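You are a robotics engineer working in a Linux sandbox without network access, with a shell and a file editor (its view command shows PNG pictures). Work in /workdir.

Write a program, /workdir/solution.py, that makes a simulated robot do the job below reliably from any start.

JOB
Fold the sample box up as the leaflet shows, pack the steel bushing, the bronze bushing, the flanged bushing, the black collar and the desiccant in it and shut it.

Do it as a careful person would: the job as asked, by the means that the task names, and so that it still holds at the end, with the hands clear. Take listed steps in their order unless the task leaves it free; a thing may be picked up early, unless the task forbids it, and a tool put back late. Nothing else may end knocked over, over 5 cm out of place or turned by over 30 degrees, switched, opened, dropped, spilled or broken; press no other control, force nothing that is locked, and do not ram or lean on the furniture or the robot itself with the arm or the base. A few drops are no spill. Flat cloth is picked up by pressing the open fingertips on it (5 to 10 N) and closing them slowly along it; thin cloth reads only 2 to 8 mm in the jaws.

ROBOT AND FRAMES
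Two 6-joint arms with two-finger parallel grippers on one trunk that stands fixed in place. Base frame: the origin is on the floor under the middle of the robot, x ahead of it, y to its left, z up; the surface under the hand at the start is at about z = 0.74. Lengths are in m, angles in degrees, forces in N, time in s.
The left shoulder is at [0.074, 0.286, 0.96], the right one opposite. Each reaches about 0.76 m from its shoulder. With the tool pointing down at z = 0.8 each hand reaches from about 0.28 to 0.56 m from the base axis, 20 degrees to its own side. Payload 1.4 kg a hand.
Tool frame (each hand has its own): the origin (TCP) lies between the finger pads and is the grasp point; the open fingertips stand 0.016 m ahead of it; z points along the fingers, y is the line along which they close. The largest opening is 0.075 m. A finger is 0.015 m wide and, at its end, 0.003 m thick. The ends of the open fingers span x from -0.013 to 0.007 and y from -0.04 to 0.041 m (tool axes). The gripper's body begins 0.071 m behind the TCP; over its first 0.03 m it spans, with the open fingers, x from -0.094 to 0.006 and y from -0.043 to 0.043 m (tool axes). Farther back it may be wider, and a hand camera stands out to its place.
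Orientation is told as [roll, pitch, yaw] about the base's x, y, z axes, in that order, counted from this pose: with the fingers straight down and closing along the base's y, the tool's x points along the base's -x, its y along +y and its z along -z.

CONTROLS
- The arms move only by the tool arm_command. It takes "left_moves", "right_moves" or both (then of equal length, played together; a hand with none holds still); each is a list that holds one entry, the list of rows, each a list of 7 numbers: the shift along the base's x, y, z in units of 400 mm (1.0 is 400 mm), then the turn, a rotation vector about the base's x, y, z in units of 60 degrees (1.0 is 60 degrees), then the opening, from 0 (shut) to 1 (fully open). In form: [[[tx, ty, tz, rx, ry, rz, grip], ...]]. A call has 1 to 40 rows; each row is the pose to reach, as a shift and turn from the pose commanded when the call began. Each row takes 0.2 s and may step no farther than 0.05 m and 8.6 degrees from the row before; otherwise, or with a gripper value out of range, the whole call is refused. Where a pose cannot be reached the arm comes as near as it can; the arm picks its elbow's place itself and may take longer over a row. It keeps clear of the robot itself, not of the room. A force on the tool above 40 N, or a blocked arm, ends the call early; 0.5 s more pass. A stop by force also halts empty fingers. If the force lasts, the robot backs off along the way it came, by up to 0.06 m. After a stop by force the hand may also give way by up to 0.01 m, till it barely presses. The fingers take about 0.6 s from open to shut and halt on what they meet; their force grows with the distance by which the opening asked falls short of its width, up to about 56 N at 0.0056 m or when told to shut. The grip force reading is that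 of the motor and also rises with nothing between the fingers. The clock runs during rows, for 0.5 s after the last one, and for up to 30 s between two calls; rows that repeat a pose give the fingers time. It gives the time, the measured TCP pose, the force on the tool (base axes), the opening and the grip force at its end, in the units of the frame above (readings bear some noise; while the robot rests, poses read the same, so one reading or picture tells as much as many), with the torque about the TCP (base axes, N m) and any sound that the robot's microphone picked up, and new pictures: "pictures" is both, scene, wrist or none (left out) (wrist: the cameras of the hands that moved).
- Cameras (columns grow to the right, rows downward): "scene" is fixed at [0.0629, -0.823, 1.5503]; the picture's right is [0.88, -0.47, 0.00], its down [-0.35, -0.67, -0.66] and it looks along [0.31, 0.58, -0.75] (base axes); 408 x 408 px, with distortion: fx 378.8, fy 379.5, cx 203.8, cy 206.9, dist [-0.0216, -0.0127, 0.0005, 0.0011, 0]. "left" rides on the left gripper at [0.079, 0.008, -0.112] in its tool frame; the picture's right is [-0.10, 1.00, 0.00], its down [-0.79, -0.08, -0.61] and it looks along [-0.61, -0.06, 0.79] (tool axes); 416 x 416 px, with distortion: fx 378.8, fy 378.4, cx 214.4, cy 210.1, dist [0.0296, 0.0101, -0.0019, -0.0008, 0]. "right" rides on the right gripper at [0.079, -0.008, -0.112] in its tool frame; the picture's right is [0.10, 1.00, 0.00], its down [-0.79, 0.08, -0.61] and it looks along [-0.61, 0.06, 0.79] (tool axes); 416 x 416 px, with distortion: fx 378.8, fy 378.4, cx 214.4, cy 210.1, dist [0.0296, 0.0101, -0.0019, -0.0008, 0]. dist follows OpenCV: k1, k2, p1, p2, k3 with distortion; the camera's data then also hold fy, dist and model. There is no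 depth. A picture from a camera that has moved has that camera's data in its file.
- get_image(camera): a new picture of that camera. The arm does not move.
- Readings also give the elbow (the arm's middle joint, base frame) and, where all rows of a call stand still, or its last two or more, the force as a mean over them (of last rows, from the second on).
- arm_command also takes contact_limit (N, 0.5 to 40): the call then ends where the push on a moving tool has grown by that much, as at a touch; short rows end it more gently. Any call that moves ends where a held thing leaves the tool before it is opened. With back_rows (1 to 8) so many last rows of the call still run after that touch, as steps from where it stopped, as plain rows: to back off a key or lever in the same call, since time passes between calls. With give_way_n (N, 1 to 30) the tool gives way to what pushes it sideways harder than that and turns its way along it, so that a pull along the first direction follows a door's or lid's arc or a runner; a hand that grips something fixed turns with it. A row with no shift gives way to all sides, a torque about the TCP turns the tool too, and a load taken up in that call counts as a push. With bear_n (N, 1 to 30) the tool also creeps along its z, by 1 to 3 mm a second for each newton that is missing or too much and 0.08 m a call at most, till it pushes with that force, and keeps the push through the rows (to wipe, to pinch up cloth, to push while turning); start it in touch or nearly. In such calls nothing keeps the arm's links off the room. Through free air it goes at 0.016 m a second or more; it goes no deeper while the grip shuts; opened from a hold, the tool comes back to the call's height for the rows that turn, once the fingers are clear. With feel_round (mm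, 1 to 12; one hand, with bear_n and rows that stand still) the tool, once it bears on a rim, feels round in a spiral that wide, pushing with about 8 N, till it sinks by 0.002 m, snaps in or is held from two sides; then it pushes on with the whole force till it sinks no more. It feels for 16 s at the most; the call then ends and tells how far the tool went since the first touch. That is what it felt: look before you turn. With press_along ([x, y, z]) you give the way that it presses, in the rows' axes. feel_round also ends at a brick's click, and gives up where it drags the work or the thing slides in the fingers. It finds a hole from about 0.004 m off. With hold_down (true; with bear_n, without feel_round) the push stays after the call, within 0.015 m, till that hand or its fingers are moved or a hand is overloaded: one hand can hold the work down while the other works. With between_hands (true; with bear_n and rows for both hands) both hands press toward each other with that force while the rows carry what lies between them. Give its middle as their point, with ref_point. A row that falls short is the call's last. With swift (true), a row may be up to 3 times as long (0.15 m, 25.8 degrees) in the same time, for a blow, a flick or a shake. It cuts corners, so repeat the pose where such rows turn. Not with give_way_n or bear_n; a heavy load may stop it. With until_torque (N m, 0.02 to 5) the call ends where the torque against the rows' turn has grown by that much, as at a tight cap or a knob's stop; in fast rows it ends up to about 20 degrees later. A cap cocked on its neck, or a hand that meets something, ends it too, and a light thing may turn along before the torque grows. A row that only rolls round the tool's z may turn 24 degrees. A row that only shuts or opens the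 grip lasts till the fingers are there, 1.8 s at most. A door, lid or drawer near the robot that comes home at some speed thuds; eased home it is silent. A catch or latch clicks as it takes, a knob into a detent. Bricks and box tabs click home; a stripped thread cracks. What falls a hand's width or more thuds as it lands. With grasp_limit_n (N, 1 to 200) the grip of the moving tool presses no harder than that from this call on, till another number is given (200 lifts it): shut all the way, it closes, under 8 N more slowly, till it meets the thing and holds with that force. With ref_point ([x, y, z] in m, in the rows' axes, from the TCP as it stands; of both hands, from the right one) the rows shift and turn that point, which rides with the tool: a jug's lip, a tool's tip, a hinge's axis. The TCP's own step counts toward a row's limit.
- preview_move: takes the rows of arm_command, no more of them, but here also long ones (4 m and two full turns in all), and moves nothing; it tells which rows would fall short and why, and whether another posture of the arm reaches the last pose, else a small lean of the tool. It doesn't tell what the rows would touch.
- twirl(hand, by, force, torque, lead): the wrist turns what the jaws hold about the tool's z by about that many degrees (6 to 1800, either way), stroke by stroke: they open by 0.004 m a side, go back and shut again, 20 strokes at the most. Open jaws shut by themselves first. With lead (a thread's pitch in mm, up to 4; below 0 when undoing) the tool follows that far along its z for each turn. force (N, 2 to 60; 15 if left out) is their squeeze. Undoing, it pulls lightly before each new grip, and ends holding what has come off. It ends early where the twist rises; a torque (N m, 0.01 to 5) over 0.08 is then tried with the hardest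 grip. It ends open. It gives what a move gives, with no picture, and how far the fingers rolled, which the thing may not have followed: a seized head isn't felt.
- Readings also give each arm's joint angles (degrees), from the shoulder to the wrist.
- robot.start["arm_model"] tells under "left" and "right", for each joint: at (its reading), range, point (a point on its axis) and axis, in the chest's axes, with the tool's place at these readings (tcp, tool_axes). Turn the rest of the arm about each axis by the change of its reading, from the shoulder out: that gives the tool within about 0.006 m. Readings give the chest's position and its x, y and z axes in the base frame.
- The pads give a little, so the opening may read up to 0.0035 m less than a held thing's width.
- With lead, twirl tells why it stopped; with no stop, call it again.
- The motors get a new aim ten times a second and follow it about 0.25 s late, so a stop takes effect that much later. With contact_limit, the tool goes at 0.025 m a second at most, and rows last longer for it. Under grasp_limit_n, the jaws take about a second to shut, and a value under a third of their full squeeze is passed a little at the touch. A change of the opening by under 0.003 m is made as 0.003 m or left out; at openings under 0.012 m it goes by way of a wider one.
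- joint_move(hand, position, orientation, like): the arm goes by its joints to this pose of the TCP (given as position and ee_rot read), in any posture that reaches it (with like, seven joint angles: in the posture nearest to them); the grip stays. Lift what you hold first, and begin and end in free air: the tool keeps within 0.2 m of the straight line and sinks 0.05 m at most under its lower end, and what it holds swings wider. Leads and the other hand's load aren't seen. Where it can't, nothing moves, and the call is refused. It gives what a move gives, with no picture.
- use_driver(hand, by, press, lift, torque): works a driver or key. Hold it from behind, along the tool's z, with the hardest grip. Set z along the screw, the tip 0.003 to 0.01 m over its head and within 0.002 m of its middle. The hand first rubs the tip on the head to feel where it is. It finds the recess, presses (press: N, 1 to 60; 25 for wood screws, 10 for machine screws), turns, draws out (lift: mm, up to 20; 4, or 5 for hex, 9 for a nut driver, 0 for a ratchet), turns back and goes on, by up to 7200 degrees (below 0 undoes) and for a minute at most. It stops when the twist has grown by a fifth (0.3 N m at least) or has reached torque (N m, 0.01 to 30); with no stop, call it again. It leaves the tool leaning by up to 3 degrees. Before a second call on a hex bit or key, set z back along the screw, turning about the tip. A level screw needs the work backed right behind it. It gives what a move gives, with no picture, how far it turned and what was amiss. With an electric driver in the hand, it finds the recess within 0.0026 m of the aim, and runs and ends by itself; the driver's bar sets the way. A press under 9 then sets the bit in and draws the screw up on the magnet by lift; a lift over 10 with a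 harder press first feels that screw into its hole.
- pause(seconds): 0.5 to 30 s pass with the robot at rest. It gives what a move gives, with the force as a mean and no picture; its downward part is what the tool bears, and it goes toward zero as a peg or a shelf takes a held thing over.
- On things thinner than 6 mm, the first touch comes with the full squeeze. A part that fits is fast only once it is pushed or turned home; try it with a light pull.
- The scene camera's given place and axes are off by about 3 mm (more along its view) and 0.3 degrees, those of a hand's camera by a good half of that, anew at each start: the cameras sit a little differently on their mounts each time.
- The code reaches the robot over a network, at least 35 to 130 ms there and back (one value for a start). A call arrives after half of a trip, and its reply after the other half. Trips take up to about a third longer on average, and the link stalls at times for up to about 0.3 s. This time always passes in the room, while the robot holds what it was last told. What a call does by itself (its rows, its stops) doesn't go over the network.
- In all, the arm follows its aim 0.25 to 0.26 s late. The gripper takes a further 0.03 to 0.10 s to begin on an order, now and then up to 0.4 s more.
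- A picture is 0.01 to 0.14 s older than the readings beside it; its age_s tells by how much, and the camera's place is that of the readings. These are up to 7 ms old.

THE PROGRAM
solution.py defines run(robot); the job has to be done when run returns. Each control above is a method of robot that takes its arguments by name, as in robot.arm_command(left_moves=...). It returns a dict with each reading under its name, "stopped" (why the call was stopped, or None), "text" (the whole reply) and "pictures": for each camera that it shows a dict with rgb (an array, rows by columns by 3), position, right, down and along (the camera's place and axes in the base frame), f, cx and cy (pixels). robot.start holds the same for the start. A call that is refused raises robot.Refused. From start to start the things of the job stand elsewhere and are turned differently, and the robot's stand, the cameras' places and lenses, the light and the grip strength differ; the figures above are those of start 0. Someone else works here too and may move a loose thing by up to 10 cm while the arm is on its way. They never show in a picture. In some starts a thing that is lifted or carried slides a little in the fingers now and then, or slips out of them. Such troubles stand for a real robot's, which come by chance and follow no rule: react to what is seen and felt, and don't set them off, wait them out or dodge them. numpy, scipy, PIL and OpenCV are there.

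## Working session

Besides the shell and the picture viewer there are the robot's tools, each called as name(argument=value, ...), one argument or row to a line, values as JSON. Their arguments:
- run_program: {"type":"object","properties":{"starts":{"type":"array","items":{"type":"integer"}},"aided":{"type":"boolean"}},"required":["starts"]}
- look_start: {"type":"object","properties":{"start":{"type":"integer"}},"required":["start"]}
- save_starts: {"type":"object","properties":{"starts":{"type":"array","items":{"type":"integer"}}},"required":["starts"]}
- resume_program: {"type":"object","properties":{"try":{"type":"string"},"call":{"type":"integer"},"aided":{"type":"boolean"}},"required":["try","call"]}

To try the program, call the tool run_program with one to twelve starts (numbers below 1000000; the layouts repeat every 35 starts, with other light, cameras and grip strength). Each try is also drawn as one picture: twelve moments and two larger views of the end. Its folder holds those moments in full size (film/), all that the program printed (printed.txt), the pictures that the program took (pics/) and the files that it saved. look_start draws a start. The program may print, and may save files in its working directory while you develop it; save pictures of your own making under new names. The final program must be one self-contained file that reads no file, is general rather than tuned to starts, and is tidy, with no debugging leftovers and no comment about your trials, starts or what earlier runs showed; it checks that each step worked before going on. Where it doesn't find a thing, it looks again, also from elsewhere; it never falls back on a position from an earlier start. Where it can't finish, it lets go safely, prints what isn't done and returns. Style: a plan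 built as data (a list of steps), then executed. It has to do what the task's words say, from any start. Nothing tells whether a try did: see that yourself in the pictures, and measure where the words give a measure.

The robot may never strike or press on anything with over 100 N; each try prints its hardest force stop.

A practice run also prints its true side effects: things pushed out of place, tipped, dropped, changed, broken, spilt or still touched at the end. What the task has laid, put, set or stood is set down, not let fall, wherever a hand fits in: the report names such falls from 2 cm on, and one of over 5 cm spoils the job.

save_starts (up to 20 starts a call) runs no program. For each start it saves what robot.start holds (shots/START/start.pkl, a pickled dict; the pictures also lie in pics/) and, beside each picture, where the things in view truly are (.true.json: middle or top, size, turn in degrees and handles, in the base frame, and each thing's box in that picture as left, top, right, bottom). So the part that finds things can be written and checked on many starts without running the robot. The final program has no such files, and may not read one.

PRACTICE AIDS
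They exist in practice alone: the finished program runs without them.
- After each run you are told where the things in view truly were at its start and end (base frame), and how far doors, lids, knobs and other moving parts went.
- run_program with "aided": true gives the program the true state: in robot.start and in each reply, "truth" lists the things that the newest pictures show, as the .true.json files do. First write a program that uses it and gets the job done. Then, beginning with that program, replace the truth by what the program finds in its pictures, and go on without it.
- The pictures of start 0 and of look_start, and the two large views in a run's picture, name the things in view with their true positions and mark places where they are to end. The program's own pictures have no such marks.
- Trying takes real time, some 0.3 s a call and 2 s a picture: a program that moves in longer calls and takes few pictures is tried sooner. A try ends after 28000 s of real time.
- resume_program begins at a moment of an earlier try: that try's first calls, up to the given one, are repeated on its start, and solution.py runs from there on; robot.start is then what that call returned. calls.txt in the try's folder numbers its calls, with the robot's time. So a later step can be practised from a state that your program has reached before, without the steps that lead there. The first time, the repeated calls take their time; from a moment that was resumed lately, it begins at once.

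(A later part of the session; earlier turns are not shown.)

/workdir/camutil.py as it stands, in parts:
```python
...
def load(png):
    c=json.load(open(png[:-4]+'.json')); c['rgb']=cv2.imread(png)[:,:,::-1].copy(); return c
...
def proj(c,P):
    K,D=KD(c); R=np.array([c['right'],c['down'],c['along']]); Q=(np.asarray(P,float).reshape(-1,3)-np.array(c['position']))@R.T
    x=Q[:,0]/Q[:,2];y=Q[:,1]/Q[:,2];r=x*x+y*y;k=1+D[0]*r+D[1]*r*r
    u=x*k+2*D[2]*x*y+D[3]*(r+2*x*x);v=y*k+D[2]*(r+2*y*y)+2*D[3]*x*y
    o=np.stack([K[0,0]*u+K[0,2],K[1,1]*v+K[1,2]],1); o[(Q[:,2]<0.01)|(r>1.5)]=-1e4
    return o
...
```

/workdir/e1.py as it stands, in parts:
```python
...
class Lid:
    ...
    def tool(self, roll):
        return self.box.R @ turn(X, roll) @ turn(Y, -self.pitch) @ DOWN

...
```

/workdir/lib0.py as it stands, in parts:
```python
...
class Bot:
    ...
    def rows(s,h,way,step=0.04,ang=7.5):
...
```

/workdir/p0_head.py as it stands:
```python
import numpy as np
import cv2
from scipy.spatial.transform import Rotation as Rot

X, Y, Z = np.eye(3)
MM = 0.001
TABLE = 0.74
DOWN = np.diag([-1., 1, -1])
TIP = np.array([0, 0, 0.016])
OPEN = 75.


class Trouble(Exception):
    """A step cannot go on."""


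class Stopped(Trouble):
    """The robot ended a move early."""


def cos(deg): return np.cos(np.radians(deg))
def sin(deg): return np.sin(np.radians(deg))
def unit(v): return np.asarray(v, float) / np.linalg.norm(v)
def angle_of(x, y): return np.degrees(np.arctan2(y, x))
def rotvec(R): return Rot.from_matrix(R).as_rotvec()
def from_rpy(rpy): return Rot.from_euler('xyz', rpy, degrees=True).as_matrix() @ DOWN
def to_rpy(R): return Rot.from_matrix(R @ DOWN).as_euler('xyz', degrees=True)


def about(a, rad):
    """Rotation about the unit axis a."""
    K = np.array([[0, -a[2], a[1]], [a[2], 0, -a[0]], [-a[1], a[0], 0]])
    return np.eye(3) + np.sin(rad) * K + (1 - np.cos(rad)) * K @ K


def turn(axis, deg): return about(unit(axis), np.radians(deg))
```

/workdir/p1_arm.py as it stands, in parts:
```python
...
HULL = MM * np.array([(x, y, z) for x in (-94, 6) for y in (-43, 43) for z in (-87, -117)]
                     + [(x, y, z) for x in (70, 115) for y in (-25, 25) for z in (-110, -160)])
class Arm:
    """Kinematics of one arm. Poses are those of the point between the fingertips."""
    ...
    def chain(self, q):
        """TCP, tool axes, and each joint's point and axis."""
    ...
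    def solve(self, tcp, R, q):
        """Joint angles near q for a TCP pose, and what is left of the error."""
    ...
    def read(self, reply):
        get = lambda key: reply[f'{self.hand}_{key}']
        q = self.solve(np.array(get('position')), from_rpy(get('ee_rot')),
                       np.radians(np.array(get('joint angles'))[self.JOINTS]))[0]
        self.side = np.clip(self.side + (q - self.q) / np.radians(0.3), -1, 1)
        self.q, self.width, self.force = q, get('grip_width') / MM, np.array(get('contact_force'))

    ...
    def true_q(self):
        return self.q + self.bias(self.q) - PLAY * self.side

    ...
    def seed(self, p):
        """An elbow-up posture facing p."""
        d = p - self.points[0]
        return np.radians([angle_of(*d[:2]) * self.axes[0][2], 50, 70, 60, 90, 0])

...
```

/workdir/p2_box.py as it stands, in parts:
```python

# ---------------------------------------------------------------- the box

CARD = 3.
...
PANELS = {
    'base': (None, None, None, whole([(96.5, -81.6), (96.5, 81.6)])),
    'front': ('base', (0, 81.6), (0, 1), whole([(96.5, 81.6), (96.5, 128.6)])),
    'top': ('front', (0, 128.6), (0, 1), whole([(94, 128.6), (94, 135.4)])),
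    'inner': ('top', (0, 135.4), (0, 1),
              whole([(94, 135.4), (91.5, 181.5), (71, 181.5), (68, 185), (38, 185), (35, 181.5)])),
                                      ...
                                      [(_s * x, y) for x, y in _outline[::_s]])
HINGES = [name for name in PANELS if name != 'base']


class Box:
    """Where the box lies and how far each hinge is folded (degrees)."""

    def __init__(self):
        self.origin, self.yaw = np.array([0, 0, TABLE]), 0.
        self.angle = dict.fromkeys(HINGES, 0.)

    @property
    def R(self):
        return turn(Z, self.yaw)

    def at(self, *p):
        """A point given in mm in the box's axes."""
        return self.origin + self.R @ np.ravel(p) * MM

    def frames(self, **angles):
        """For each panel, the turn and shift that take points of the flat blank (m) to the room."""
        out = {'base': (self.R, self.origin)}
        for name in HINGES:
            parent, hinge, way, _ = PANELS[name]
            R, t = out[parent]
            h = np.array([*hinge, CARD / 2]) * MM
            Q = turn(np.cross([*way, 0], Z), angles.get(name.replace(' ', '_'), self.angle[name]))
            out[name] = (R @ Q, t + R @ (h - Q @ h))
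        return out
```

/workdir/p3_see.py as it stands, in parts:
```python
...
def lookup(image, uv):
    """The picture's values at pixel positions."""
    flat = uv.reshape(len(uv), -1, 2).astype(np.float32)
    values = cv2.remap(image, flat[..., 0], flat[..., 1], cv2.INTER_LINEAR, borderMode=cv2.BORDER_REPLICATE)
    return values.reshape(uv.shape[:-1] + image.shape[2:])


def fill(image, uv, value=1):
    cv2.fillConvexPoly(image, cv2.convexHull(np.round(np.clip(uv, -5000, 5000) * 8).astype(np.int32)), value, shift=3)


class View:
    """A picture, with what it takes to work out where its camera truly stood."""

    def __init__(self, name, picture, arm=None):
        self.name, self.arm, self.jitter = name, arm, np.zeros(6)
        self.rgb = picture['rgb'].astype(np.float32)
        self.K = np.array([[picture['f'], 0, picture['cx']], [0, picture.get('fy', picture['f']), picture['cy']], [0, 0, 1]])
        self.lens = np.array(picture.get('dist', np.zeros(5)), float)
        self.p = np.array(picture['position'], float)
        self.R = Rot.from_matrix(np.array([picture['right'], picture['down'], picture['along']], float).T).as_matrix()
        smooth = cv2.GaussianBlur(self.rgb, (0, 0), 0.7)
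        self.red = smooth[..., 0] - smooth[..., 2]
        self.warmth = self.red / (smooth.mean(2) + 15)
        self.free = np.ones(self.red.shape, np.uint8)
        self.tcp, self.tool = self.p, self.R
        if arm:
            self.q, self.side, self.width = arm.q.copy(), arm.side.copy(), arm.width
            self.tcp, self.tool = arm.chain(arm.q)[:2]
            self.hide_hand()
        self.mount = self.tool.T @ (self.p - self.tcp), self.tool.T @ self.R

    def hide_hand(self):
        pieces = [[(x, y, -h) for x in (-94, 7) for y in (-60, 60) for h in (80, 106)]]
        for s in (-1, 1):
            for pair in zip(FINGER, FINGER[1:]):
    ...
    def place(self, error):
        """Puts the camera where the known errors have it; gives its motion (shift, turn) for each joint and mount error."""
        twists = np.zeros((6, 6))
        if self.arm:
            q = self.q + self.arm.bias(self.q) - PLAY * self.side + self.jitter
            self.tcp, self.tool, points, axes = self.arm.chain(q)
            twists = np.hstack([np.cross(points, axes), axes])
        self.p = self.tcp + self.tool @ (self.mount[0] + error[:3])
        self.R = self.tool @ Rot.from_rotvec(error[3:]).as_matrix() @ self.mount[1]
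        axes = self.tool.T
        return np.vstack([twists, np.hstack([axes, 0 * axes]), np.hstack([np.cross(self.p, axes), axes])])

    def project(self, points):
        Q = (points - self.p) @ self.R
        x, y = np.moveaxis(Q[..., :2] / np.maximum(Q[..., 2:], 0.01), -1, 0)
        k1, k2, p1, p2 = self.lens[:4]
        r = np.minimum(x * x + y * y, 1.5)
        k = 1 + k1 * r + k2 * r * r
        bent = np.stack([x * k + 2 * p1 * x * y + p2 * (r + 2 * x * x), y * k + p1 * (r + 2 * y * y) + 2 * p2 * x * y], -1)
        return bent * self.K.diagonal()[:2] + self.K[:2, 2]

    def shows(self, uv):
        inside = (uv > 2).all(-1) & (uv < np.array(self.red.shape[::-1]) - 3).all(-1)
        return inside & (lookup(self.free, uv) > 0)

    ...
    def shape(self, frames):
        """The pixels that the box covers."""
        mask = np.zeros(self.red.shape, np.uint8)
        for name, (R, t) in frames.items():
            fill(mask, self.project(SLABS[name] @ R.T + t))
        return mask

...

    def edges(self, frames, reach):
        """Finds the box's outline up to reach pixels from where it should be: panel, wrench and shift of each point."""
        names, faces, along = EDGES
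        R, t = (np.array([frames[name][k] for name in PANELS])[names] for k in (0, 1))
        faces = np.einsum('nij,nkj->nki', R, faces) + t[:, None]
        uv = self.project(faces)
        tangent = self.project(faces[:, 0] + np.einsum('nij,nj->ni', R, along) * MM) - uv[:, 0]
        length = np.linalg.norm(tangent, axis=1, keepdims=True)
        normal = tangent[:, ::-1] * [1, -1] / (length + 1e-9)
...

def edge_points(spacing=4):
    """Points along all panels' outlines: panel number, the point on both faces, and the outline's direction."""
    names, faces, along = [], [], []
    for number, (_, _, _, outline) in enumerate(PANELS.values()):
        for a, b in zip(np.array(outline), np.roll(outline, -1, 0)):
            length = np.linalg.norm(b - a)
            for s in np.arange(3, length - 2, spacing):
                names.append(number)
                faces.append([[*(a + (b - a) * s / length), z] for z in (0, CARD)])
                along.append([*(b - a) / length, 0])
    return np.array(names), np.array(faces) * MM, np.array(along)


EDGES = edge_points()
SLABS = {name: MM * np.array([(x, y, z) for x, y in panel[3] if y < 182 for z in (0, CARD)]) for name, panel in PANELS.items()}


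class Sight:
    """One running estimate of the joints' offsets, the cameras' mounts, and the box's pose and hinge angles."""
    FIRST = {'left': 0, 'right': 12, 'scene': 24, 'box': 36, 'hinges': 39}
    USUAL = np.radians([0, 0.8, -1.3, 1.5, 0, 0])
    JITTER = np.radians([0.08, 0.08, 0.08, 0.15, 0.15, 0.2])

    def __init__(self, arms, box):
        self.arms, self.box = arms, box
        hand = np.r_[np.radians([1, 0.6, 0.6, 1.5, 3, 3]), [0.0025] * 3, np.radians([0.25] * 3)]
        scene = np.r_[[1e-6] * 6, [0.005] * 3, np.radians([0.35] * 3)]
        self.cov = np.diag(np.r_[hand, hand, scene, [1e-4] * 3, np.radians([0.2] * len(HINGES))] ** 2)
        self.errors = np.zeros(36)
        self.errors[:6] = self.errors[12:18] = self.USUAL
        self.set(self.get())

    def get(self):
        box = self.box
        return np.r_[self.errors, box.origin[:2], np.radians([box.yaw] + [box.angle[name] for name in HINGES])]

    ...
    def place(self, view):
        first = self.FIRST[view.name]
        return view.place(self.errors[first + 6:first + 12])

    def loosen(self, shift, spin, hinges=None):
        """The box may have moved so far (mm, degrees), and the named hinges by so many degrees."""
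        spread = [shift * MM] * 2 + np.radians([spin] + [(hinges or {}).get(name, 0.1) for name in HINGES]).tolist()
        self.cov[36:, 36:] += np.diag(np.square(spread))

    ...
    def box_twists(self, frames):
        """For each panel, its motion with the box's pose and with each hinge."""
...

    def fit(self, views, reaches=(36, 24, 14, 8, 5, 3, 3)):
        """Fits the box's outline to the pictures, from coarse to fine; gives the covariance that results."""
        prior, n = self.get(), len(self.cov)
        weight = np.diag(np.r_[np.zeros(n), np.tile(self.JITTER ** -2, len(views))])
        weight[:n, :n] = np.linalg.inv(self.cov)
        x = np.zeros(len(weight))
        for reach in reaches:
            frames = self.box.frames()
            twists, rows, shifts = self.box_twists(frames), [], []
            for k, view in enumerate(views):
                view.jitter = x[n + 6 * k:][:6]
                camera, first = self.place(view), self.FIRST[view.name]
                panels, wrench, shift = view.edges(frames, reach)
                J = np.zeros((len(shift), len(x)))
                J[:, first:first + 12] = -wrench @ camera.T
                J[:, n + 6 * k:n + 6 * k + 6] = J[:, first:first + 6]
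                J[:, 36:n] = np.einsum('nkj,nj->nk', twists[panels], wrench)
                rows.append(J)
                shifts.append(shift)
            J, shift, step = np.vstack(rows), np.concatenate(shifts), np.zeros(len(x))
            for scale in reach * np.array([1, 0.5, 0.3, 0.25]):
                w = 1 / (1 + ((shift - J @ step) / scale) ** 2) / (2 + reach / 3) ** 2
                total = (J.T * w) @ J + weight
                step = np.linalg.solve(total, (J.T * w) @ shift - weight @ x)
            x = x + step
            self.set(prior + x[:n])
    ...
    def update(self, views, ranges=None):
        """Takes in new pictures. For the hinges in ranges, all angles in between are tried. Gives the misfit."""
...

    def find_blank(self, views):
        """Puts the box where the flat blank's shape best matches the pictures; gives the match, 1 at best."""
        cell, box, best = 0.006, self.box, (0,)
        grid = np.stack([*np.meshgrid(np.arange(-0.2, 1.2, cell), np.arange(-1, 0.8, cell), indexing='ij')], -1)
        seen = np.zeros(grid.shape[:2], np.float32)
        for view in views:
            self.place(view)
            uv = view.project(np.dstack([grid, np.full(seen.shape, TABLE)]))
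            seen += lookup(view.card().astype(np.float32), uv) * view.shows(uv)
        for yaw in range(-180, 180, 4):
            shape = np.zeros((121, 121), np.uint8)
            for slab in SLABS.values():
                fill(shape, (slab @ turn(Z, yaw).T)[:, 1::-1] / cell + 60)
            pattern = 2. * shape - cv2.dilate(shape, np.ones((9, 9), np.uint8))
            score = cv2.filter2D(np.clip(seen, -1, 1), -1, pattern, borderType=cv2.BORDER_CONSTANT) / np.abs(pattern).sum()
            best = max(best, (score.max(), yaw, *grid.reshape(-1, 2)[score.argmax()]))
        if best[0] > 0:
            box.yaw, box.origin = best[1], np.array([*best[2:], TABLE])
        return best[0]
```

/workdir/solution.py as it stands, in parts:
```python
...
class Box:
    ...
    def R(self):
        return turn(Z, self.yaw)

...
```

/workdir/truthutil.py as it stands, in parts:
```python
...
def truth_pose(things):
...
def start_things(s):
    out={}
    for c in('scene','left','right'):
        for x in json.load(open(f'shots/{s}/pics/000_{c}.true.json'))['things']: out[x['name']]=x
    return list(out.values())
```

```bash
cd /workdir && for r in 077 078 079; do echo "== $r"; awk '/^def run\(robot\)/{f=1} f' runs/${r}_start18/solution.py | cut -c1-200 | grep -v '^run=guard' | tail -n +3| head -9; cut -c1-110 runs/${r}_start18/printed.txt | head -12; done; tail -9 runs/076_start18/printed.txt | cut -c1-110; echo; cut -c1-135 runs/068_start18/printed.txt
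cat > t13.py <<'EOF'
import pickle
for f in ('p0_head.py','p1_arm.py'): exec(open(f).read())
st=pickle.load(open('shots/8/start.pkl','rb')); a=Arm(st,'left')
for tilt in (38,44,48,52,56):
    o=[]
    for r in np.arange(0.6,0.76,0.002):
        p=np.array([0.06+r,0.3,TABLE+0.012]); R=turn(Y,-tilt)@DOWN; q,m=a.solve(p-R@TIP,R,a.seed(p))
        if m<1e-3: o.append((r,np.degrees(q[2])))
    print(tilt,[ '%.3f'%max(r for r,e in o if e>k) for k in (25,20,16,12,6)], 'low %.0f'%((p+HULL@R.T)[:,2].min()*1000-740))
EOF
python3 t13.py
```

```text
== 077
    job.take(robot.get_image(camera='left'))
    lid=Lid(job); front=Front(job,x=-30,pitch=25); left,hand=job.left,job.right
    hand.move(lid.behind(88,45,90,2,30,2),pictures='both'); lid.rep('re')
    left.move(front.span((90,62),-40,10),front.span((92,45),-55,0),front.span((86,38),-55,0),settle=1,pictures='both'); front.rep('stop')
    for l in (55,62,68,74,80):
        hand.persist(dict(lid.behind(88,l,95,2,25,2),rows=3),pictures='both'); job.take(robot.get_image(camera='left')); lid.rep('%d'%l)
Traceback (most recent call last):
  File "solution.py", line 511, in run
    try: f(robot)
         ~^^^^^^^
  File "solution.py", line 938, in run
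    job.take(robot.get_image(camera='left'))
    ~~~~~~~~^^^^^^^^^^^^^^^^^^^^^^^^^^^^^^^^
  File "solution.py", line 355, in take
== 078
    robot.get_image(camera='left')
    lid=Lid(job); front=Front(job,x=-30,pitch=25); left,hand=job.left,job.right
    hand.move(lid.behind(88,66,90,4,30,1),pictures='both'); lid.rep('re')
    for l in (74,80,84):
        hand.persist(dict(lid.behind(88,l,95,2,25,2.5),rows=3),pictures='both'); robot.get_image(camera='left'); lid.rep('%d'%l)
    left.move(front.span((88,62),-25,16),front.span((100,70),-40,10),front.span((94,45),-55,0),front.span((87,38),-55,0),settle=1,pictures='both'); front.rep('stop')
    for f in (3,6,10):
        hand.persist(dict(lid.behind(90,90,95,2,25,f),rows=4),pictures='both'); lid.rep('F%d'%f)
    hand.wait(10)
re [-20 -16  89] [-1 -3 -3] |382 -174 -4.9 0| bk=90 lid=59 fl=88 nw=87 fw=83 nbe=84 fbe=84 fr=89
74 [-22  -4  79] [-4 -5  6] |382 -173 -5.3 0| bk=91 lid=69 fl=97 nw=87 fw=83 nbe=84 fbe=84 fr=90
80 [-22   0  68] [ 0 -4  7] |382 -173 -5.2 0| bk=90 lid=77 fl=106 nw=87 fw=83 nbe=84 fbe=84 fr=90
84 [-22   1  62] [ 1 -4  6] |382 -173 -5.1 0| bk=90 lid=82 fl=107 nw=87 fw=83 nbe=84 fbe=84 fr=90
resume right [ 0. -1.  1.]
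ERR stopped in row 1 (left hand): the held thing left the tool; the commanded pose is now the measured one
== 079
    lid=Lid(job); front=Front(job,x=-30,pitch=25); left,hand=job.left,job.right
    lid.rep('re')
    left.persist(front.span((130,80),-45,10),pictures='both'); lid.rep('left')
    for f in (3,6,10):
        hand.persist(dict(lid.behind(90,90,105,2,15,f),rows=4),pictures='both'); lid.rep('F%d'%f)
    hand.wait(10)
    hand.persist(dict(push=[0,0,0],rows=3),lid.behind(90,90,105,70,15),pictures='both'); lid.rep('off')
    hand.wait(30); job.look('both'); lid.rep('end')
re [-28   2  56] [ 0  0 -1] |392 -167 2.1 0| bk=90 lid=86 fl=94 nw=87 fw=83 nbe=84 fbe=84 fr=90
left [-28   2  56] [ 0  0 -1] |392 -167 2.1 0| bk=90 lid=86 fl=94 nw=88 fw=83 nbe=84 fbe=84 fr=90
F3 [-24  14  48] [-5 -3  4] |392 -166 2.1 0| bk=90 lid=91 fl=89 nw=88 fw=83 nbe=84 fbe=84 fr=90
F6 [-24  14  46] [-3 -2  6] |392 -166 2.1 0| bk=90 lid=92 fl=88 nw=88 fw=83 nbe=84 fbe=84 fr=90
F10 [-24  13  46] [-2 -2  9] |392 -166 2.1 0| bk=90 lid=92 fl=88 nw=88 fw=83 nbe=84 fbe=84 fr=90
off [-14  20 118] [-1  0 -2] |392 -166 1.9 0| bk=90 lid=92 fl=88 nw=88 fw=88 nbe=84 fbe=84 fr=90
end [-17  20 122] [ 0  1 -1] |392 -166 1.9 0| bk=90 lid=92 fl=88 nw=88 fw=88 nbe=84 fbe=84 fr=90
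78 12 [-25 -93 117] [ 0 -2  2] |382 -181 -3.8 0| bk=84 lid=6 fl=83 nw=83 fw=83 nbe=84 fbe=84 fr=90
86 20 [-23 -75  96] [ 0 -4  3] |382 -180 -4.2 0| bk=90 lid=12 fl=83 nw=83 fw=83 nbe=84 fbe=84 fr=90
88 30 [-20 -72  93] [ 3 -6  0] |382 -178 -4.6 0| bk=91 lid=16 fl=83 nw=83 fw=83 nbe=84 fbe=84 fr=90
88 40 [-19 -66  88] [ 4 -6  0] |382 -177 -4.5 0| bk=91 lid=25 fl=83 nw=83 fw=83 nbe=84 fbe=84 fr=90
88 48 [-19 -60  84] [ 4 -5  1] |382 -177 -4.6 0| bk=91 lid=34 fl=83 nw=83 fw=83 nbe=84 fbe=84 fr=90
88 55 [-19 -55  81] [ 3 -5  1] |382 -177 -4.6 0| bk=91 lid=43 fl=83 nw=83 fw=83 nbe=84 fbe=84 fr=90
88 62 [-19 -51  77] [ 4 -5  1] |382 -176 -4.5 0| bk=91 lid=49 fl=83 nw=86 fw=83 nbe=84 fbe=84 fr=90
88 70 [-19 -46  72] [ 0 -6  7] |382 -176 -4.6 0| bk=91 lid=57 fl=83 nw=86 fw=83 nbe=84 fbe=84 fr=90
88 78 [-19 -46  71] [ 0 -9 16] |382 -176 -4.6 0| bk=91 lid=58 fl=81 nw=86 fw=83 nbe=84 fbe=84 fr=90

held t816 w0.0 F1,-2,19 |395 -189 -0.8 0| fr=31 top=5 in=77 ns=84 nfe=83 nbe=82 nw=21 fs=85 ffe=82 fbe=80 fw=4
at [98 45] [98 44] w72 [ 1  0 -3] |395 -189 -0.8 0| fr=31 top=5 in=77 ns=84 fs=85
pushed [65 68] [64 68] w72 [-3  6  3] |395 -189 -0.8 0| fr=85 top=5 in=77 ns=82 fs=83
z37 r-55 G15 [73 55] [70 56] w43 [1 2 3] |395 -189 -0.8 0| fr=85 top=5 in=77 ns=82 fs=83
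z36 r-25 G15 [68 46] [66 45] w37 [-4  6  2] |395 -189 -0.8 0| fr=91 top=7 in=91 ns=82 fs=83
z36 r0 G15 [66 38] [64 42] w36 [-2  8  4] |395 -189 -0.8 0| fr=91 top=11 in=111 ns=83 fs=83
resume right [-0. -1.  4.]
z26 r0 G15 [68 28] [68 28] w32 [-2  1 10] |395 -189 -0.8 0| fr=90 top=18 in=121 ns=85 fs=85
z24 r0 G15 [78 26] [72 26] w23 [ 0 -2  4] |395 -189 -0.8 0| fr=90 top=25 in=126 ns=86 fs=86
z24 r0 G40 [78 26] [77 25] w9 [ 1 -2  3] |395 -189 -0.8 0| fr=91 top=55 in=123 ns=88 fs=88
light [78 26] [78 25] w9 [ 2 -4  3] |395 -189 -1.3 1| fr=90 top=58 in=120 ns=88 fs=88
[70. 74. 49.] [ 1. -0. 26.] g9 F18 [78 26] [80 24] w9 [ 2 -4  2] |395 -188 -1.5 1| fr=90 top=61 in=118 ns=88 fs=88
[71. 74. 48.] [ 1. -0. 25.] g0 w13 G30 F18 [78 26] [80 25] w13 [-1 -2 -2] |394 -187 -2.1 0| fr=90 top=70 in=106 ns=88 fs=88
[71. 75. 48.] [ 0. -0. 24.] g34 w0 G30 F18 [78 26] [81 25] w9 [0 0 0] |394 -187 -2.3 1| fr=90 top=70 in=110 ns=88 fs=88
!! heard click, click
[72. 75. 48.] [-0.  0. 24.] g0 w13 G30 F18 [78 26] [82 25] w13 [ 1 -2 -1] |394 -187 -2.3 0| fr=90 top=82 in=98 ns=89 fs=89
[69. 74. 44.] [-1. -1. 28.] g0 w13 G30 F24 [78 26] [82 25] w13 [ 0  1 -1] |394 -187 -2.2 0| fr=90 top=84 in=96 ns=89 fs=89
[69. 74. 44.] [-1. -1. 27.] g29 w0 G12 F24 [78 26] [82 25] w9 [-1  0  1] |393 -186 -2.4 0| fr=90 top=85 in=96 ns=89 fs=89
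[69. 74. 44.] [-0. -0. 27.] g0 w13 G12 F24 [78 26] [83 25] w13 [ 0  1 -1] |393 -186 -2.4 0| fr=90 top=88 in=92 ns=89 fs=89
[69. 74. 41.] [-1. -2. 27.] g0 w13 G12 F28 [78 26] [83 25] w13 [ 0  3 -1] |393 -186 -2.4 0| fr=90 top=90 in=90 ns=89 fs=89
[76. 69. 73.] [-1.  0. -2.] g0 off [78 26] [83 25] w13 [-1  3 -1] |393 -186 -2.6 0| fr=89 top=89 in=90 ns=89 fs=89
[ 30. -79. 106.] [4. 1. 0.] g0 gone [78 80] [73 82] w40 [ 0  1 -1] |393 -186 -2.7 0| fr=89 top=89 in=90 ns=89 fs=89
38 ['0.656', '0.658', '0.658', '0.658', '0.658'] low 28
44 ['0.678', '0.680', '0.682', '0.682', '0.682'] low 11
48 ['0.694', '0.696', '0.698', '0.698', '0.698'] low 0
52 ['0.708', '0.710', '0.710', '0.710', '0.710'] low -11
56 ['0.720', '0.722', '0.722', '0.722', '0.724'] low -22
```

```bash
cd /workdir && cat > t14.py <<'EOF'
import json,cv2,numpy as np
from camutil import *
names=['steel bushing','flanged bushing','bronze bushing','black collar','desiccant']; C={n:[] for n in names}
for s in range(35):
    for c in ('left','right'):
        cam=load(f'shots/{s}/pics/000_{c}.png')
        for x in json.load(open(f'shots/{s}/pics/000_{c}.true.json'))['things']:
            if x['name'] in C:
                u,v=proj(cam,x['centre'])[0]
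                if 35<u<380 and 35<v<200: C[x['name']].append(cv2.resize(cv2.getRectSubPix(cam['rgb'],(80,80),(float(u),float(v))),(120,120),interpolation=cv2.INTER_CUBIC))
print({n:len(v) for n,v in C.items()})
M=np.zeros((600,1320,3),np.uint8)
for i,n in enumerate(names):
    for j,im in enumerate(C[n][:11]): M[i*120:i*120+120,j*120:j*120+120]=im
cv2.imwrite('v/m.png',M[:,:,::-1])
EOF
python3 t14.py
```

```text
{'steel bushing': 18, 'flanged bushing': 10, 'bronze bushing': 16, 'black collar': 12, 'desiccant': 12}
```

View /workdir/v/m.png

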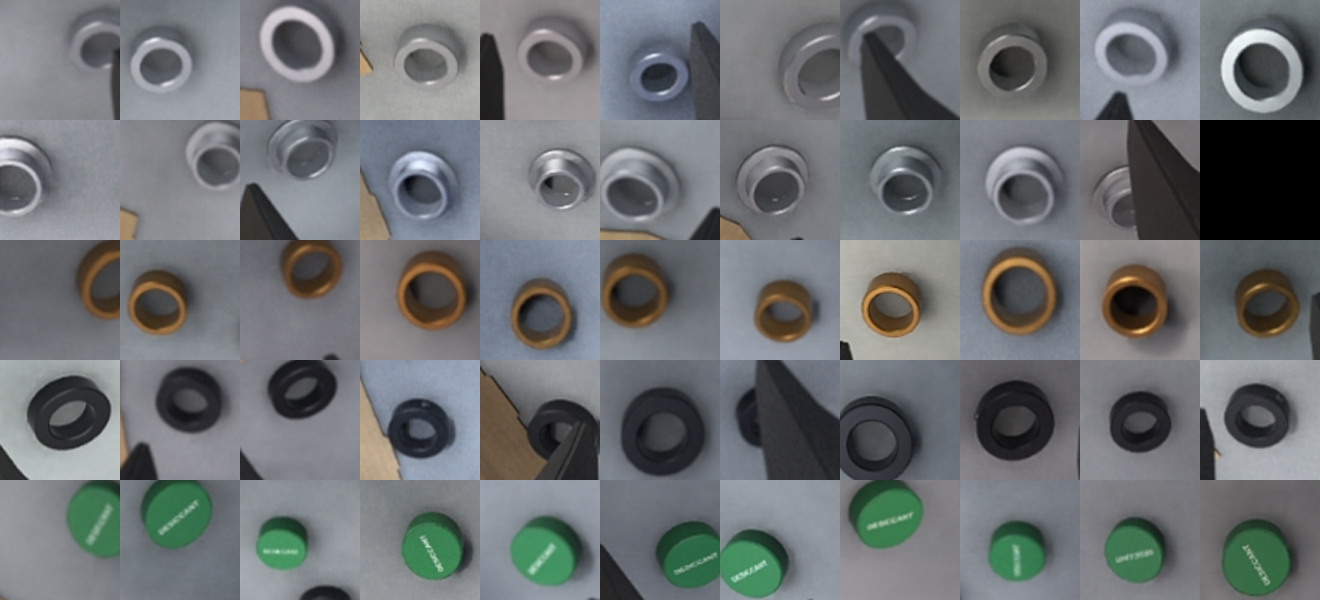

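```bash
cd /workdir && cat > t15.py <<'EOF'
import json,pickle
for f in ('p0_head.py','p1_arm.py','p2_box.py','p3_see.py'): exec(open(f).read())
np.set_printoptions(precision=2,suppress=True,linewidth=200)
P={'steel bushing':(22,20),'flanged bushing':(18,21),'bronze bushing':(19,21),'black collar':(23.5,17),'desiccant':(19,20)}; out={n:[] for n in P}
def field(v,c,z):
    g=np.stack(np.meshgrid(np.arange(-60,60,.5),np.arange(-60,60,.5),indexing='ij'),-1)*MM+c
    im=cv2.GaussianBlur(lookup(v.rgb,v.project(np.dstack([g,np.full(g.shape[:2],TABLE+z*MM)]))),(0,0),1.2)
    a,b=np.gradient(im,axis=(0,1)); e=((a+1j*b)**2).mean(2); return e/(np.abs(e)+2)
def ring(f,r):
    k=np.arange(-60,61)*.5; d=k[:,None]+1j*k+1e-9; w=np.exp(-.5*((abs(d)-r)/.5)**2); K=w/w.sum()*(d/abs(d))**2
    return cv2.filter2D(f.real,-1,K.real)+cv2.filter2D(f.imag,-1,K.imag)
for s in range(35):
    st=pickle.load(open(f'shots/{s}/start.pkl','rb'))
    for c in ('left','right'):
        v=View(c,st['pictures'][c])
        for x in json.load(open(f'shots/{s}/pics/000_{c}.true.json'))['things']:
            if x['name'] in P:
                u=v.project(np.array(x['centre']))
                if 60<u[0]<350 and 60<u[1]<130:
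                    r,h=P[x['name']]; f=field(v,np.array(x['centre'][:2]),h); m=ring(f,r); i=np.unravel_index(m.argmax(),m.shape)
                    if m.max()>.5: out[x['name']].append([ring(f,q)[i] for q in np.arange(11,26)])
print(np.arange(11,26.))
for n in P: print(n[:7],len(out[n]),np.mean(out[n],0))
EOF
python3 t15.py
```

```text
[11. 12. 13. 14. 15. 16. 17. 18. 19. 20. 21. 22. 23. 24. 25.]
steel b 5 [0.1  0.21 0.52 0.74 0.79 0.64 0.31 0.14 0.22 0.53 0.72 0.69 0.39 0.24 0.27]
flanged 4 [0.19 0.3  0.43 0.55 0.55 0.53 0.59 0.68 0.51 0.33 0.28 0.37 0.46 0.42 0.38]
bronze  7 [0.14 0.47 0.79 0.89 0.83 0.71 0.77 0.89 0.88 0.71 0.41 0.24 0.26 0.31 0.33]
black c 2 [0.19 0.19 0.32 0.58 0.61 0.46 0.22 0.06 0.01 0.05 0.2  0.5  0.81 0.83 0.69]
desicca 6 [-0.13 -0.06  0.01  0.04  0.09  0.3   0.64  0.87  0.91  0.78  0.49  0.3   0.29  0.32  0.31]
```

```bash
cd /workdir && cp p3_see.py old/p3_see_a.py && cp p4_job.py old/p4_job_exp.py && cp p1_arm.py old/p1_arm_a.py && cp dev.py old/dev_a.py && python3 - <<'EOF'
import re
s=open('p0_head.py').read()
s=s.replace("import numpy as np\nimport cv2\n",'''"""Folds the sample box from its flat blank, packs the five parts and shuts the lid."""
import copy
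from collections import namedtuple

import cv2
import numpy as np
''')
open('p0_head.py','w').write(s)

s=open('p2_box.py').read()
s=s.replace("# ---------------------------------------------------------------- the box","# ---------------------------------------------------------------- the box and the parts")
s=s.replace('''HINGES = [name for name in PANELS if name != 'base']
''','''HINGES = [name for name in PANELS if name != 'base']
SLABS = {name: MM * np.array([(x, y, z) for x, y in panel[3] if y < 182 for z in (0, CARD)]) for name, panel in PANELS.items()}

# mm; waist is the width in the jaws, rims are the radius and height of each circular edge, slot is the place in the box
Part = namedtuple('Part', 'diameter waist height colour rims slot')
PARTS = {
    'steel bushing': Part(44, 44, 20, 'grey', [(21.5, 20), (14.8, 20)], (0, 27)),
    'bronze bushing': Part(38, 38, 21, 'orange', [(18.5, 20), (14, 20)], (52, 27)),
    'flanged bushing': Part(48, 36, 21, 'grey', [(18, 20), (14.5, 20), (23.7, 4)], (27, -30)),
    'black collar': Part(47, 47, 17, 'black', [(23.5, 17), (14.8, 17)], (-27, -30)),
    'desiccant': Part(38, 37, 20, 'green', [(18.7, 20)], (-52, 27)),
}
''')
s+='''
    def local(self, p):
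        """A point of the room in mm in the box's axes."""
        return (p - self.origin) @ self.R / MM

    def on(self, name, x, y, z=CARD / 2, **angles):
        """A point of the flat blank (mm) as it rides on its panel, and that panel's axes."""
        R, t = self.frames(**angles)[name]
        return R @ np.array([x, y, z]) * MM + t, R

    def corners(self):
        return [SLABS[name] @ R.T + t for name, (R, t) in self.frames().items()]
'''
s=s.replace("        return out\n\n\n","        return out\n\n")
open('p2_box.py','w').write(s)

s=open('p3_see.py').read()
s=s.replace("""SLABS = {name: MM * np.array([(x, y, z) for x, y in panel[3] if y < 182 for z in (0, CARD)]) for name, panel in PANELS.items()}
""","")
s=s.replace('''    def __init__(self, name, picture, arm=None):
        self.name, self.arm, self.jitter = name, arm, np.zeros(6)''','''    def __init__(self, name, picture, arms):
        self.name, self.arm, self.jitter = name, arms.get(name), np.zeros(6)''')
s=s.replace('''        if arm:
            self.q, self.side, self.width = arm.q.copy(), arm.side.copy(), arm.width
            self.tcp, self.tool = arm.chain(arm.q)[:2]
            self.hide_hand()
        self.mount = self.tool.T @ (self.p - self.tcp), self.tool.T @ self.R

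    def hide_hand(self):
''','''        if self.arm:
            self.q, self.side, self.width = self.arm.q.copy(), self.arm.side.copy(), self.arm.width
            self.tcp, self.tool = self.arm.chain(self.q)[:2]
            self.hide_hand()
        self.mount = self.tool.T @ (self.p - self.tcp), self.tool.T @ self.R
        self.place(np.zeros(6))
        for arm in arms.values():
            if arm is not self.arm:
                self.hide_arm(arm)

    def hide_arm(self, arm):
        tcp, R, joints, _ = arm.chain(arm.true_q())
        cube = 0.04 * (np.indices((2, 2, 2)).reshape(3, -1).T * 2 - 1)
        tips = MM * np.array([(x, s * (arm.width / 2 + 5), 3) for x in (-9, 9) for s in (-1, 1)])
        pieces = [np.vstack([joints[a] + cube, joints[b] + cube]) for a, b in ((0, 2), (2, 3), (3, 5))]
        for piece in pieces + [tcp + (np.vstack([HULL, tips]) + TIP) @ R.T]:
            if ((piece - self.p) @ self.R[:, 2]).min() > 0.02:
                fill(self.free, self.project(piece), 0)

    def hide_hand(self):
''')
a=s.index("    def edges(self, frames, reach):"); b=s.index("def edge_points")
s=s[:a]+'''    def outline(self, frames, reach=3):
        """The points of the box's edges that show against the background: panel, point, and normal in the picture."""
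        names, faces, along = EDGES
        R, t = (np.array([frames[name][k] for name in PANELS])[names] for k in (0, 1))
        faces = np.einsum('nij,nkj->nki', R, faces) + t[:, None]
        uv = self.project(faces)
        tangent = self.project(faces[:, 0] + np.einsum('nij,nj->ni', R, along) * MM) - uv[:, 0]
        length = np.linalg.norm(tangent, axis=1, keepdims=True)
        normal = tangent[:, ::-1] * [1, -1] / (length + 1e-9)
        mask, middle = self.shape(frames), uv.mean(1)
        covered = lambda d: lookup(mask, middle + d * normal) > 0
        normal *= np.where(covered(4), -1, 1)[:, None]
        outer = np.argmax(np.einsum('nkj,nj->nk', uv, normal), 1)
        points = faces[np.arange(len(faces)), outer] * 0.6 + faces.mean(1) * 0.4
        use = (length[:, 0] > 0.25) & covered(-2) & ~covered(4) & ~covered(4 + reach / 3)
        use &= self.shows(middle + 3 * normal) & self.shows(middle - 3 * normal)
        return names[use], points[use], normal[use]

    def edges(self, frames, reach):
        """The outline's points whose edge is found within reach pixels, and how far off it lies."""
        names, points, normal = self.outline(frames, reach)
        if not len(names):
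            return names, points, normal, np.zeros(0)
        uv, step = self.project(points), max(0.5, reach / 12)
        s = np.arange(-reach - 3 * step, reach + 3.1 * step, step)
        line = uv[:, None] + normal[:, None] * s[:, None]
        values = lookup(self.red if reach < 6 else cv2.GaussianBlur(self.warmth, (0, 0), step), line)
        drop, s = values[:, 1:-3] - values[:, 3:-1], s[2:-2]
        drop *= self.shows(line[:, 4:]) & self.shows(line[:, :-4])
        k = np.clip(np.argmax(drop * np.exp(-0.5 * (s / reach) ** 2), 1), 1, len(s) - 2)
        a, b, c = (drop[np.arange(len(k)), k + d] for d in (-1, 0, 1))
        shift = s[k] + step * np.clip(0.5 * (a - c) / np.minimum(a - 2 * b + c, -1e-9), -1, 1)
        card = self.card(self.shape(frames))
        inner, beyond = (lookup(card, uv + normal * (shift + d)[:, None]) for d in (-2 - step, 2 + step))
        good = (b > 0) & (inner - beyond > 0.8)
        return names[good], points[good], normal[good], shift[good]

    def rings(self, centre, span, floor=TABLE):
        """Where each part may stand within span of centre, by its circular edges and its colour: (score, name, xy)."""
        cell = 1.25
        steps = np.arange(-span - 0.03, span + 0.03, cell * MM)
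        grid = np.stack(np.meshgrid(steps, steps, indexing='ij'), -1) + centre[:2]
        k = np.arange(-22, 23) * cell
        spoke = k[:, None] + 1j * k + 1e-9
        smooth, slopes, found = cv2.GaussianBlur(self.rgb, (0, 0), 0.7), {}, []
        for height in (4, 17, 20):
            uv = self.project(np.dstack([grid, np.full(grid.shape[:2], floor + height * MM)]))
            top, shown = lookup(smooth, uv), self.shows(uv)
            along, across = np.gradient(top, axis=(0, 1))
            slope = np.mean((along + 1j * across) ** 2, 2)
            slopes[height] = shown * slope / (np.abs(slope) + 6)
        level = np.median(top[shown], 0) if shown.any() else np.ones(3)
        grey = np.median(top[shown & (lookup(self.warmth, uv) < 0.25)].reshape(-1, 3).tolist() or [level], 0) + 1
        r, g, b = np.moveaxis(top / grey, -1, 0)
        colours = dict(orange=(r > 2.2 * b) & (r > 0.4), green=g > 1.5 * r, black=(r + g + b < 1.7) & (r < 1.4 * b) & (g < 1.4 * r))
        colours['grey'] = (r < 1.3 * b) & (g < 1.3 * r) & (r + g + b > 1.5)
        for name, part in PARTS.items():
            score = 0
            for radius, height in part.rims:
                ring = np.exp(-0.5 * ((np.abs(spoke) - radius) / 0.7) ** 2)
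                ring = ring / ring.sum() * (spoke / np.abs(spoke)) ** 2
                score += cv2.filter2D(slopes[height].real, -1, ring.real) + cv2.filter2D(slopes[height].imag, -1, ring.imag)
            face = np.abs(np.abs(spoke) - part.rims[0][0] + 2.5) < 1.5
            score *= np.minimum(1, 1.4 * cv2.filter2D(colours[part.colour] * 1., -1, face / face.sum())) / len(part.rims)
            peaks = (score > 0.3) & (score == cv2.dilate(score, np.ones((21, 21))))
            found += [(score[i, j], name, grid[i, j]) for i, j in np.argwhere(peaks)]
        return found


'''+s[b:]
s=s.replace('''    def fit(self, views,''','''    def jacobian(self, view, twists, panels, points, normals):
        """How the outline's points move across their edges with the estimate, and with the play of the view's own arm."""
        wrench, first = view.wrench(points, normals), self.FIRST[view.name]
        J = np.zeros((len(points), len(self.cov)))
        J[:, first:first + 12] = -wrench @ self.place(view).T
        J[:, 36:] = np.einsum('nkj,nj->nk', twists[panels], wrench)
        return J, J[:, first:first + 6]

    def best_views(self, views, count):
        """Which of these imagined pictures would together settle the most doubt."""
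        frames, gains, chosen = self.box.frames(), [], []
        twists, known = self.box_twists(frames), np.linalg.inv(self.cov)
        for view in views:
            self.place(view)
            J, play = (part / 3 for part in self.jacobian(view, twists, *view.outline(frames, 12)))
            gains.append(J.T @ J - J.T @ play @ np.linalg.solve(play.T @ play + np.diag(self.JITTER ** -2), play.T @ J))
        for _ in range(min(count, len(views))):
            doubt = lambda k: np.inf if k in chosen else np.linalg.inv(known + gains[k]).diagonal() @ self.TOLERANCE ** -2
            chosen.append(min(range(len(views)), key=doubt))
            known += gains[chosen[-1]]
        return chosen

    def fit(self, views,''')
a=s.index("                camera, first = self.place(view), self.FIRST[view.name]"); b=s.index("                rows.append(J)")
s=s[:a]+'''                self.place(view)
                *outline, shift = view.edges(frames, reach)
                J = np.zeros((len(shift), len(x)))
                J[:, :n], J[:, n + 6 * k:n + 6 * k + 6] = self.jacobian(view, twists, *outline)
'''+s[b:]
s=s.replace('''    JITTER = np.radians([0.08, 0.08, 0.08, 0.15, 0.15, 0.2])
''','''    JITTER = np.radians([0.08, 0.08, 0.08, 0.15, 0.15, 0.2])
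    TOLERANCE = np.radians(np.r_[([0.5] * 6 + [0.12] * 3 + [0.4] * 3) * 2, [90] * 12, 0.12, 0.12, 0.5, [1] * len(HINGES)])
''')
a=s.index("    def find_blank(self, views):")
s=s[:a]+'''    def find_box(self, views, swing):
        """Puts the box, turned by up to swing, where its ground plan best matches the pictures; gives the match, 1 at best."""
        cell, box, best = 0.006, self.box, (0,)
        grid = np.stack(np.meshgrid(np.arange(-0.2, 1.2, cell), np.arange(-1, 0.8, cell), indexing='ij'), -1)
        seen, slabs = np.zeros(grid.shape[:2], np.float32), [slab - box.origin for slab in box.corners()]
        for view in views:
            self.place(view)
            uv = view.project(np.dstack([grid, np.full(seen.shape, TABLE)]))
            seen += lookup(view.card().astype(np.float32), uv) * view.shows(uv)
        for spin in range(-swing, swing, 4):
            shape = np.zeros((121, 121), np.uint8)
            for slab in slabs:
                fill(shape, (slab @ turn(Z, spin).T)[:, 1::-1] / cell + 60)
            pattern = 2. * shape - cv2.dilate(shape, np.ones((9, 9), np.uint8))
            score = cv2.filter2D(np.clip(seen, -1, 1), -1, pattern, borderType=cv2.BORDER_CONSTANT) / np.abs(pattern).sum()
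            best = max(best, (score.max(), spin, *grid.reshape(-1, 2)[score.argmax()]))
        if best[0] > 0.2:
            box.yaw, box.origin = box.yaw + best[1], np.array([*best[2:], TABLE])
        return best[0]
'''
open('p3_see.py','w').write(s)
EOF
cat > t16.py <<'EOF'
import json,pickle,time
for f in ('p0_head.py','p1_arm.py','p2_box.py','p3_see.py'): exec(open(f).read())
from truthutil import *
np.set_printoptions(precision=2,suppress=True,linewidth=200)
R={n:[] for n in PARTS}; false=[]; out=[]
for s in range(35):
    st=pickle.load(open(f'shots/{s}/start.pkl','rb')); arms={h:Arm(st,h) for h in('left','right')}; box=Box(); S=Sight(arms,box)
    v=[View('scene',st['pictures']['scene'],arms)]; m=S.find_box(v,180); S.loosen(15,5); mis=S.update(v)
    p,y=truth_pose(start_things(s)); out.append([s,m,mis,*(box.origin[:2]-p)*1000,(box.yaw-np.degrees(y)+180)%360-180])
    T={x['name']:np.array(x['centre']) for x in start_things(s) if x['name'] in PARTS}
    for c in ('left','right'):
        v=View(c,st['pictures'][c],arms); t=time.time(); F=v.rings(v.p+[0.15,0,0],0.25); t=time.time()-t
        for n,q in T.items():
            if v.shows(v.project(q+0.028*np.array([X,-X,Y,-Y]))).all():
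                R[n].append(max([f[0] for f in F if f[1]==n and np.linalg.norm(f[2]-q[:2])<0.035]+[0]))
        false+=[(round(f[0],2),f[1][:5],s,c,[n[:5] for n,q in T.items() if np.linalg.norm(f[2]-q[:2])<0.04]) for f in F if f[1] in T and np.linalg.norm(f[2]-T[f[1]][:2])>0.04]
out=np.array(out); print(out.min(0),out.max(0),t)
for n in R: print(n,np.sort(R[n]))
print(len(false),sorted(false)[::-1][:12])
EOF
python3 t16.py
```

```text
[ 0.    0.44  0.02 -7.57 -6.92 -0.35] [34.    0.96  0.19  8.63  8.59  0.49] 0.44280147552490234
steel bushing [0.57 0.64 0.67 0.68 0.71 0.82 0.84 0.94 0.94 0.96]
bronze bushing [0.65 0.66 0.66 0.74 0.77 0.82 0.82 0.88 0.89 0.89 0.92 0.92 0.92 0.92 0.93 0.95]
flanged bushing [0.46 0.52 0.54 0.56 0.58 0.6  0.61 0.61 0.61 0.62 0.65 0.66 0.68 0.73 0.73 0.73 0.74]
black collar [0.   0.57 0.57 0.65 0.67 0.67 0.68 0.69 0.69 0.7  0.71 0.83]
desiccant [0.79 0.84 0.85 0.87 0.88 0.88 0.89 0.89 0.89 0.9  0.9  0.9  0.91 0.91 0.92 0.93 0.93]
149 [(np.float32(0.8), 'flang', 9, 'left', ['steel']), (np.float32(0.71), 'flang', 2, 'left', ['steel']), (np.float32(0.68), 'flang', 24, 'left', ['steel']), (np.float32(0.67), 'flang', 31, 'left', ['steel']), (np.float32(0.64), 'steel', 0, 'left', ['flang']), (np.float32(0.63), 'flang', 18, 'left', ['steel']), (np.float32(0.62), 'steel', 25, 'left', ['flang']), (np.float32(0.62), 'flang', 30, 'left', ['steel']), (np.float32(0.62), 'flang', 28, 'right', ['steel']), (np.float32(0.62), 'flang', 12, 'left', ['steel']), (np.float32(0.62), 'flang', 10, 'left', ['steel']), (np.float32(0.6), 'flang', 0, 'left', ['steel'])]
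```

```bash
cd /workdir && python3 - <<'EOF'
s=open('p2_box.py').read()
a=s.index("# mm; waist"); b=s.index("class Box")
s=s[:a]+'''# in mm: waist is the width in the jaws, slot the place in the box, and each rim has a radius, a height and a weight
Part = namedtuple('Part', 'diameter waist height colour slot rims')
PARTS = {
    'steel bushing': Part(44, 44, 20, 'grey', (0, 27), [(21.5, 20, 0.7), (14.8, 20, 0.5), (18, 20, -0.4)]),
    'bronze bushing': Part(38, 38, 21, 'orange', (52, 27), [(18.5, 20, 0.5), (14, 20, 0.5)]),
    'flanged bushing': Part(48, 36, 21, 'grey', (27, -30), [(18, 20, 0.7), (14.5, 20, 0.3), (23.7, 4, 0.4), (21.5, 20, -0.4)]),
    'black collar': Part(47, 47, 17, 'black', (-27, -30), [(23.5, 17, 0.6), (14.8, 17, 0.5)]),
    'desiccant': Part(38, 37, 20, 'green', (-52, 27), [(18.7, 20, 1)]),
}


'''+s[b:]
open('p2_box.py','w').write(s)
s=open('p3_see.py').read()
s=s.replace("for radius, height in part.rims:","for radius, height, weight in part.rims:").replace("ring = ring / ring.sum() *","ring = weight * ring / ring.sum() *").replace("face / face.sum())) / len(part.rims)","face / face.sum()))")
s=s.replace('''        level = np.median(top[shown], 0) if shown.any() else np.ones(3)
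        grey = np.median(top[shown & (lookup(self.warmth, uv) < 0.25)].reshape(-1, 3).tolist() or [level], 0) + 1
        r, g, b = np.moveaxis(top / grey, -1, 0)
        colours = dict(orange=(r > 2.2 * b) & (r > 0.4), green=g > 1.5 * r, black=(r + g + b < 1.7) & (r < 1.4 * b) & (g < 1.4 * r))
        colours['grey'] = (r < 1.3 * b) & (g < 1.3 * r) & (r + g + b > 1.5)
''','''        plain = top[shown & (lookup(self.warmth, uv) < 0.25)]
        r, g, b = np.moveaxis(top / (np.median(plain, 0) + 1 if len(plain) > 8000 else 130), -1, 0)
        neutral = (r < 1.4 * b) & (g < 1.3 * r)
        colours = dict(orange=(r > 2.2 * b) & (r > 0.4), green=g > 1.5 * r, black=neutral & (g < 0.65), grey=neutral & (g > 0.65))
''')
open('p3_see.py','w').write(s)
s=open('t16.py').read()
s=s.replace("                R[n].append(","                if n=='black collar' and not any(f[1]==n and np.linalg.norm(f[2]-q[:2])<0.035 for f in F): print('miss',s,c,v.project(q))\n                R[n].append(").replace("round(f[0],2)","'%.2f'%f[0]")
open('t16.py','w').write(s)
EOF
python3 t16.py
```

```text
miss 9 right [373.09 176.3 ]
[ 0.    0.44  0.02 -7.57 -6.92 -0.35] [34.    0.96  0.19  8.63  8.59  0.49] 0.5286047458648682
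steel bushing [0.55 0.57 0.6  0.64 0.78 0.79 0.84 0.92 1.02 1.05]
bronze bushing [0.65 0.66 0.66 0.74 0.77 0.82 0.82 0.88 0.89 0.89 0.92 0.92 0.92 0.92 0.93 0.95]
flanged bushing [0.59 0.69 0.73 0.73 0.74 0.75 0.78 0.79 0.83 0.84 0.84 0.85 0.89 0.89 0.9  0.92 0.95]
black collar [0.   0.67 0.67 0.72 0.74 0.75 0.76 0.77 0.78 0.78 0.79 0.91]
desiccant [0.79 0.84 0.85 0.87 0.88 0.88 0.89 0.89 0.89 0.9  0.9  0.9  0.91 0.91 0.92 0.93 0.93]
145 [('0.86', 'flang', 9, 'left', ['steel']), ('0.78', 'flang', 2, 'left', ['steel']), ('0.75', 'flang', 24, 'left', ['steel']), ('0.73', 'flang', 31, 'left', ['steel']), ('0.73', 'flang', 30, 'left', ['steel']), ('0.73', 'flang', 28, 'right', ['steel']), ('0.73', 'flang', 18, 'left', ['steel']), ('0.72', 'flang', 0, 'left', ['steel']), ('0.71', 'flang', 11, 'left', ['steel']), ('0.71', 'flang', 10, 'left', ['steel']), ('0.68', 'flang', 12, 'left', ['steel']), ('0.61', 'steel', 25, 'left', ['flang'])]
```

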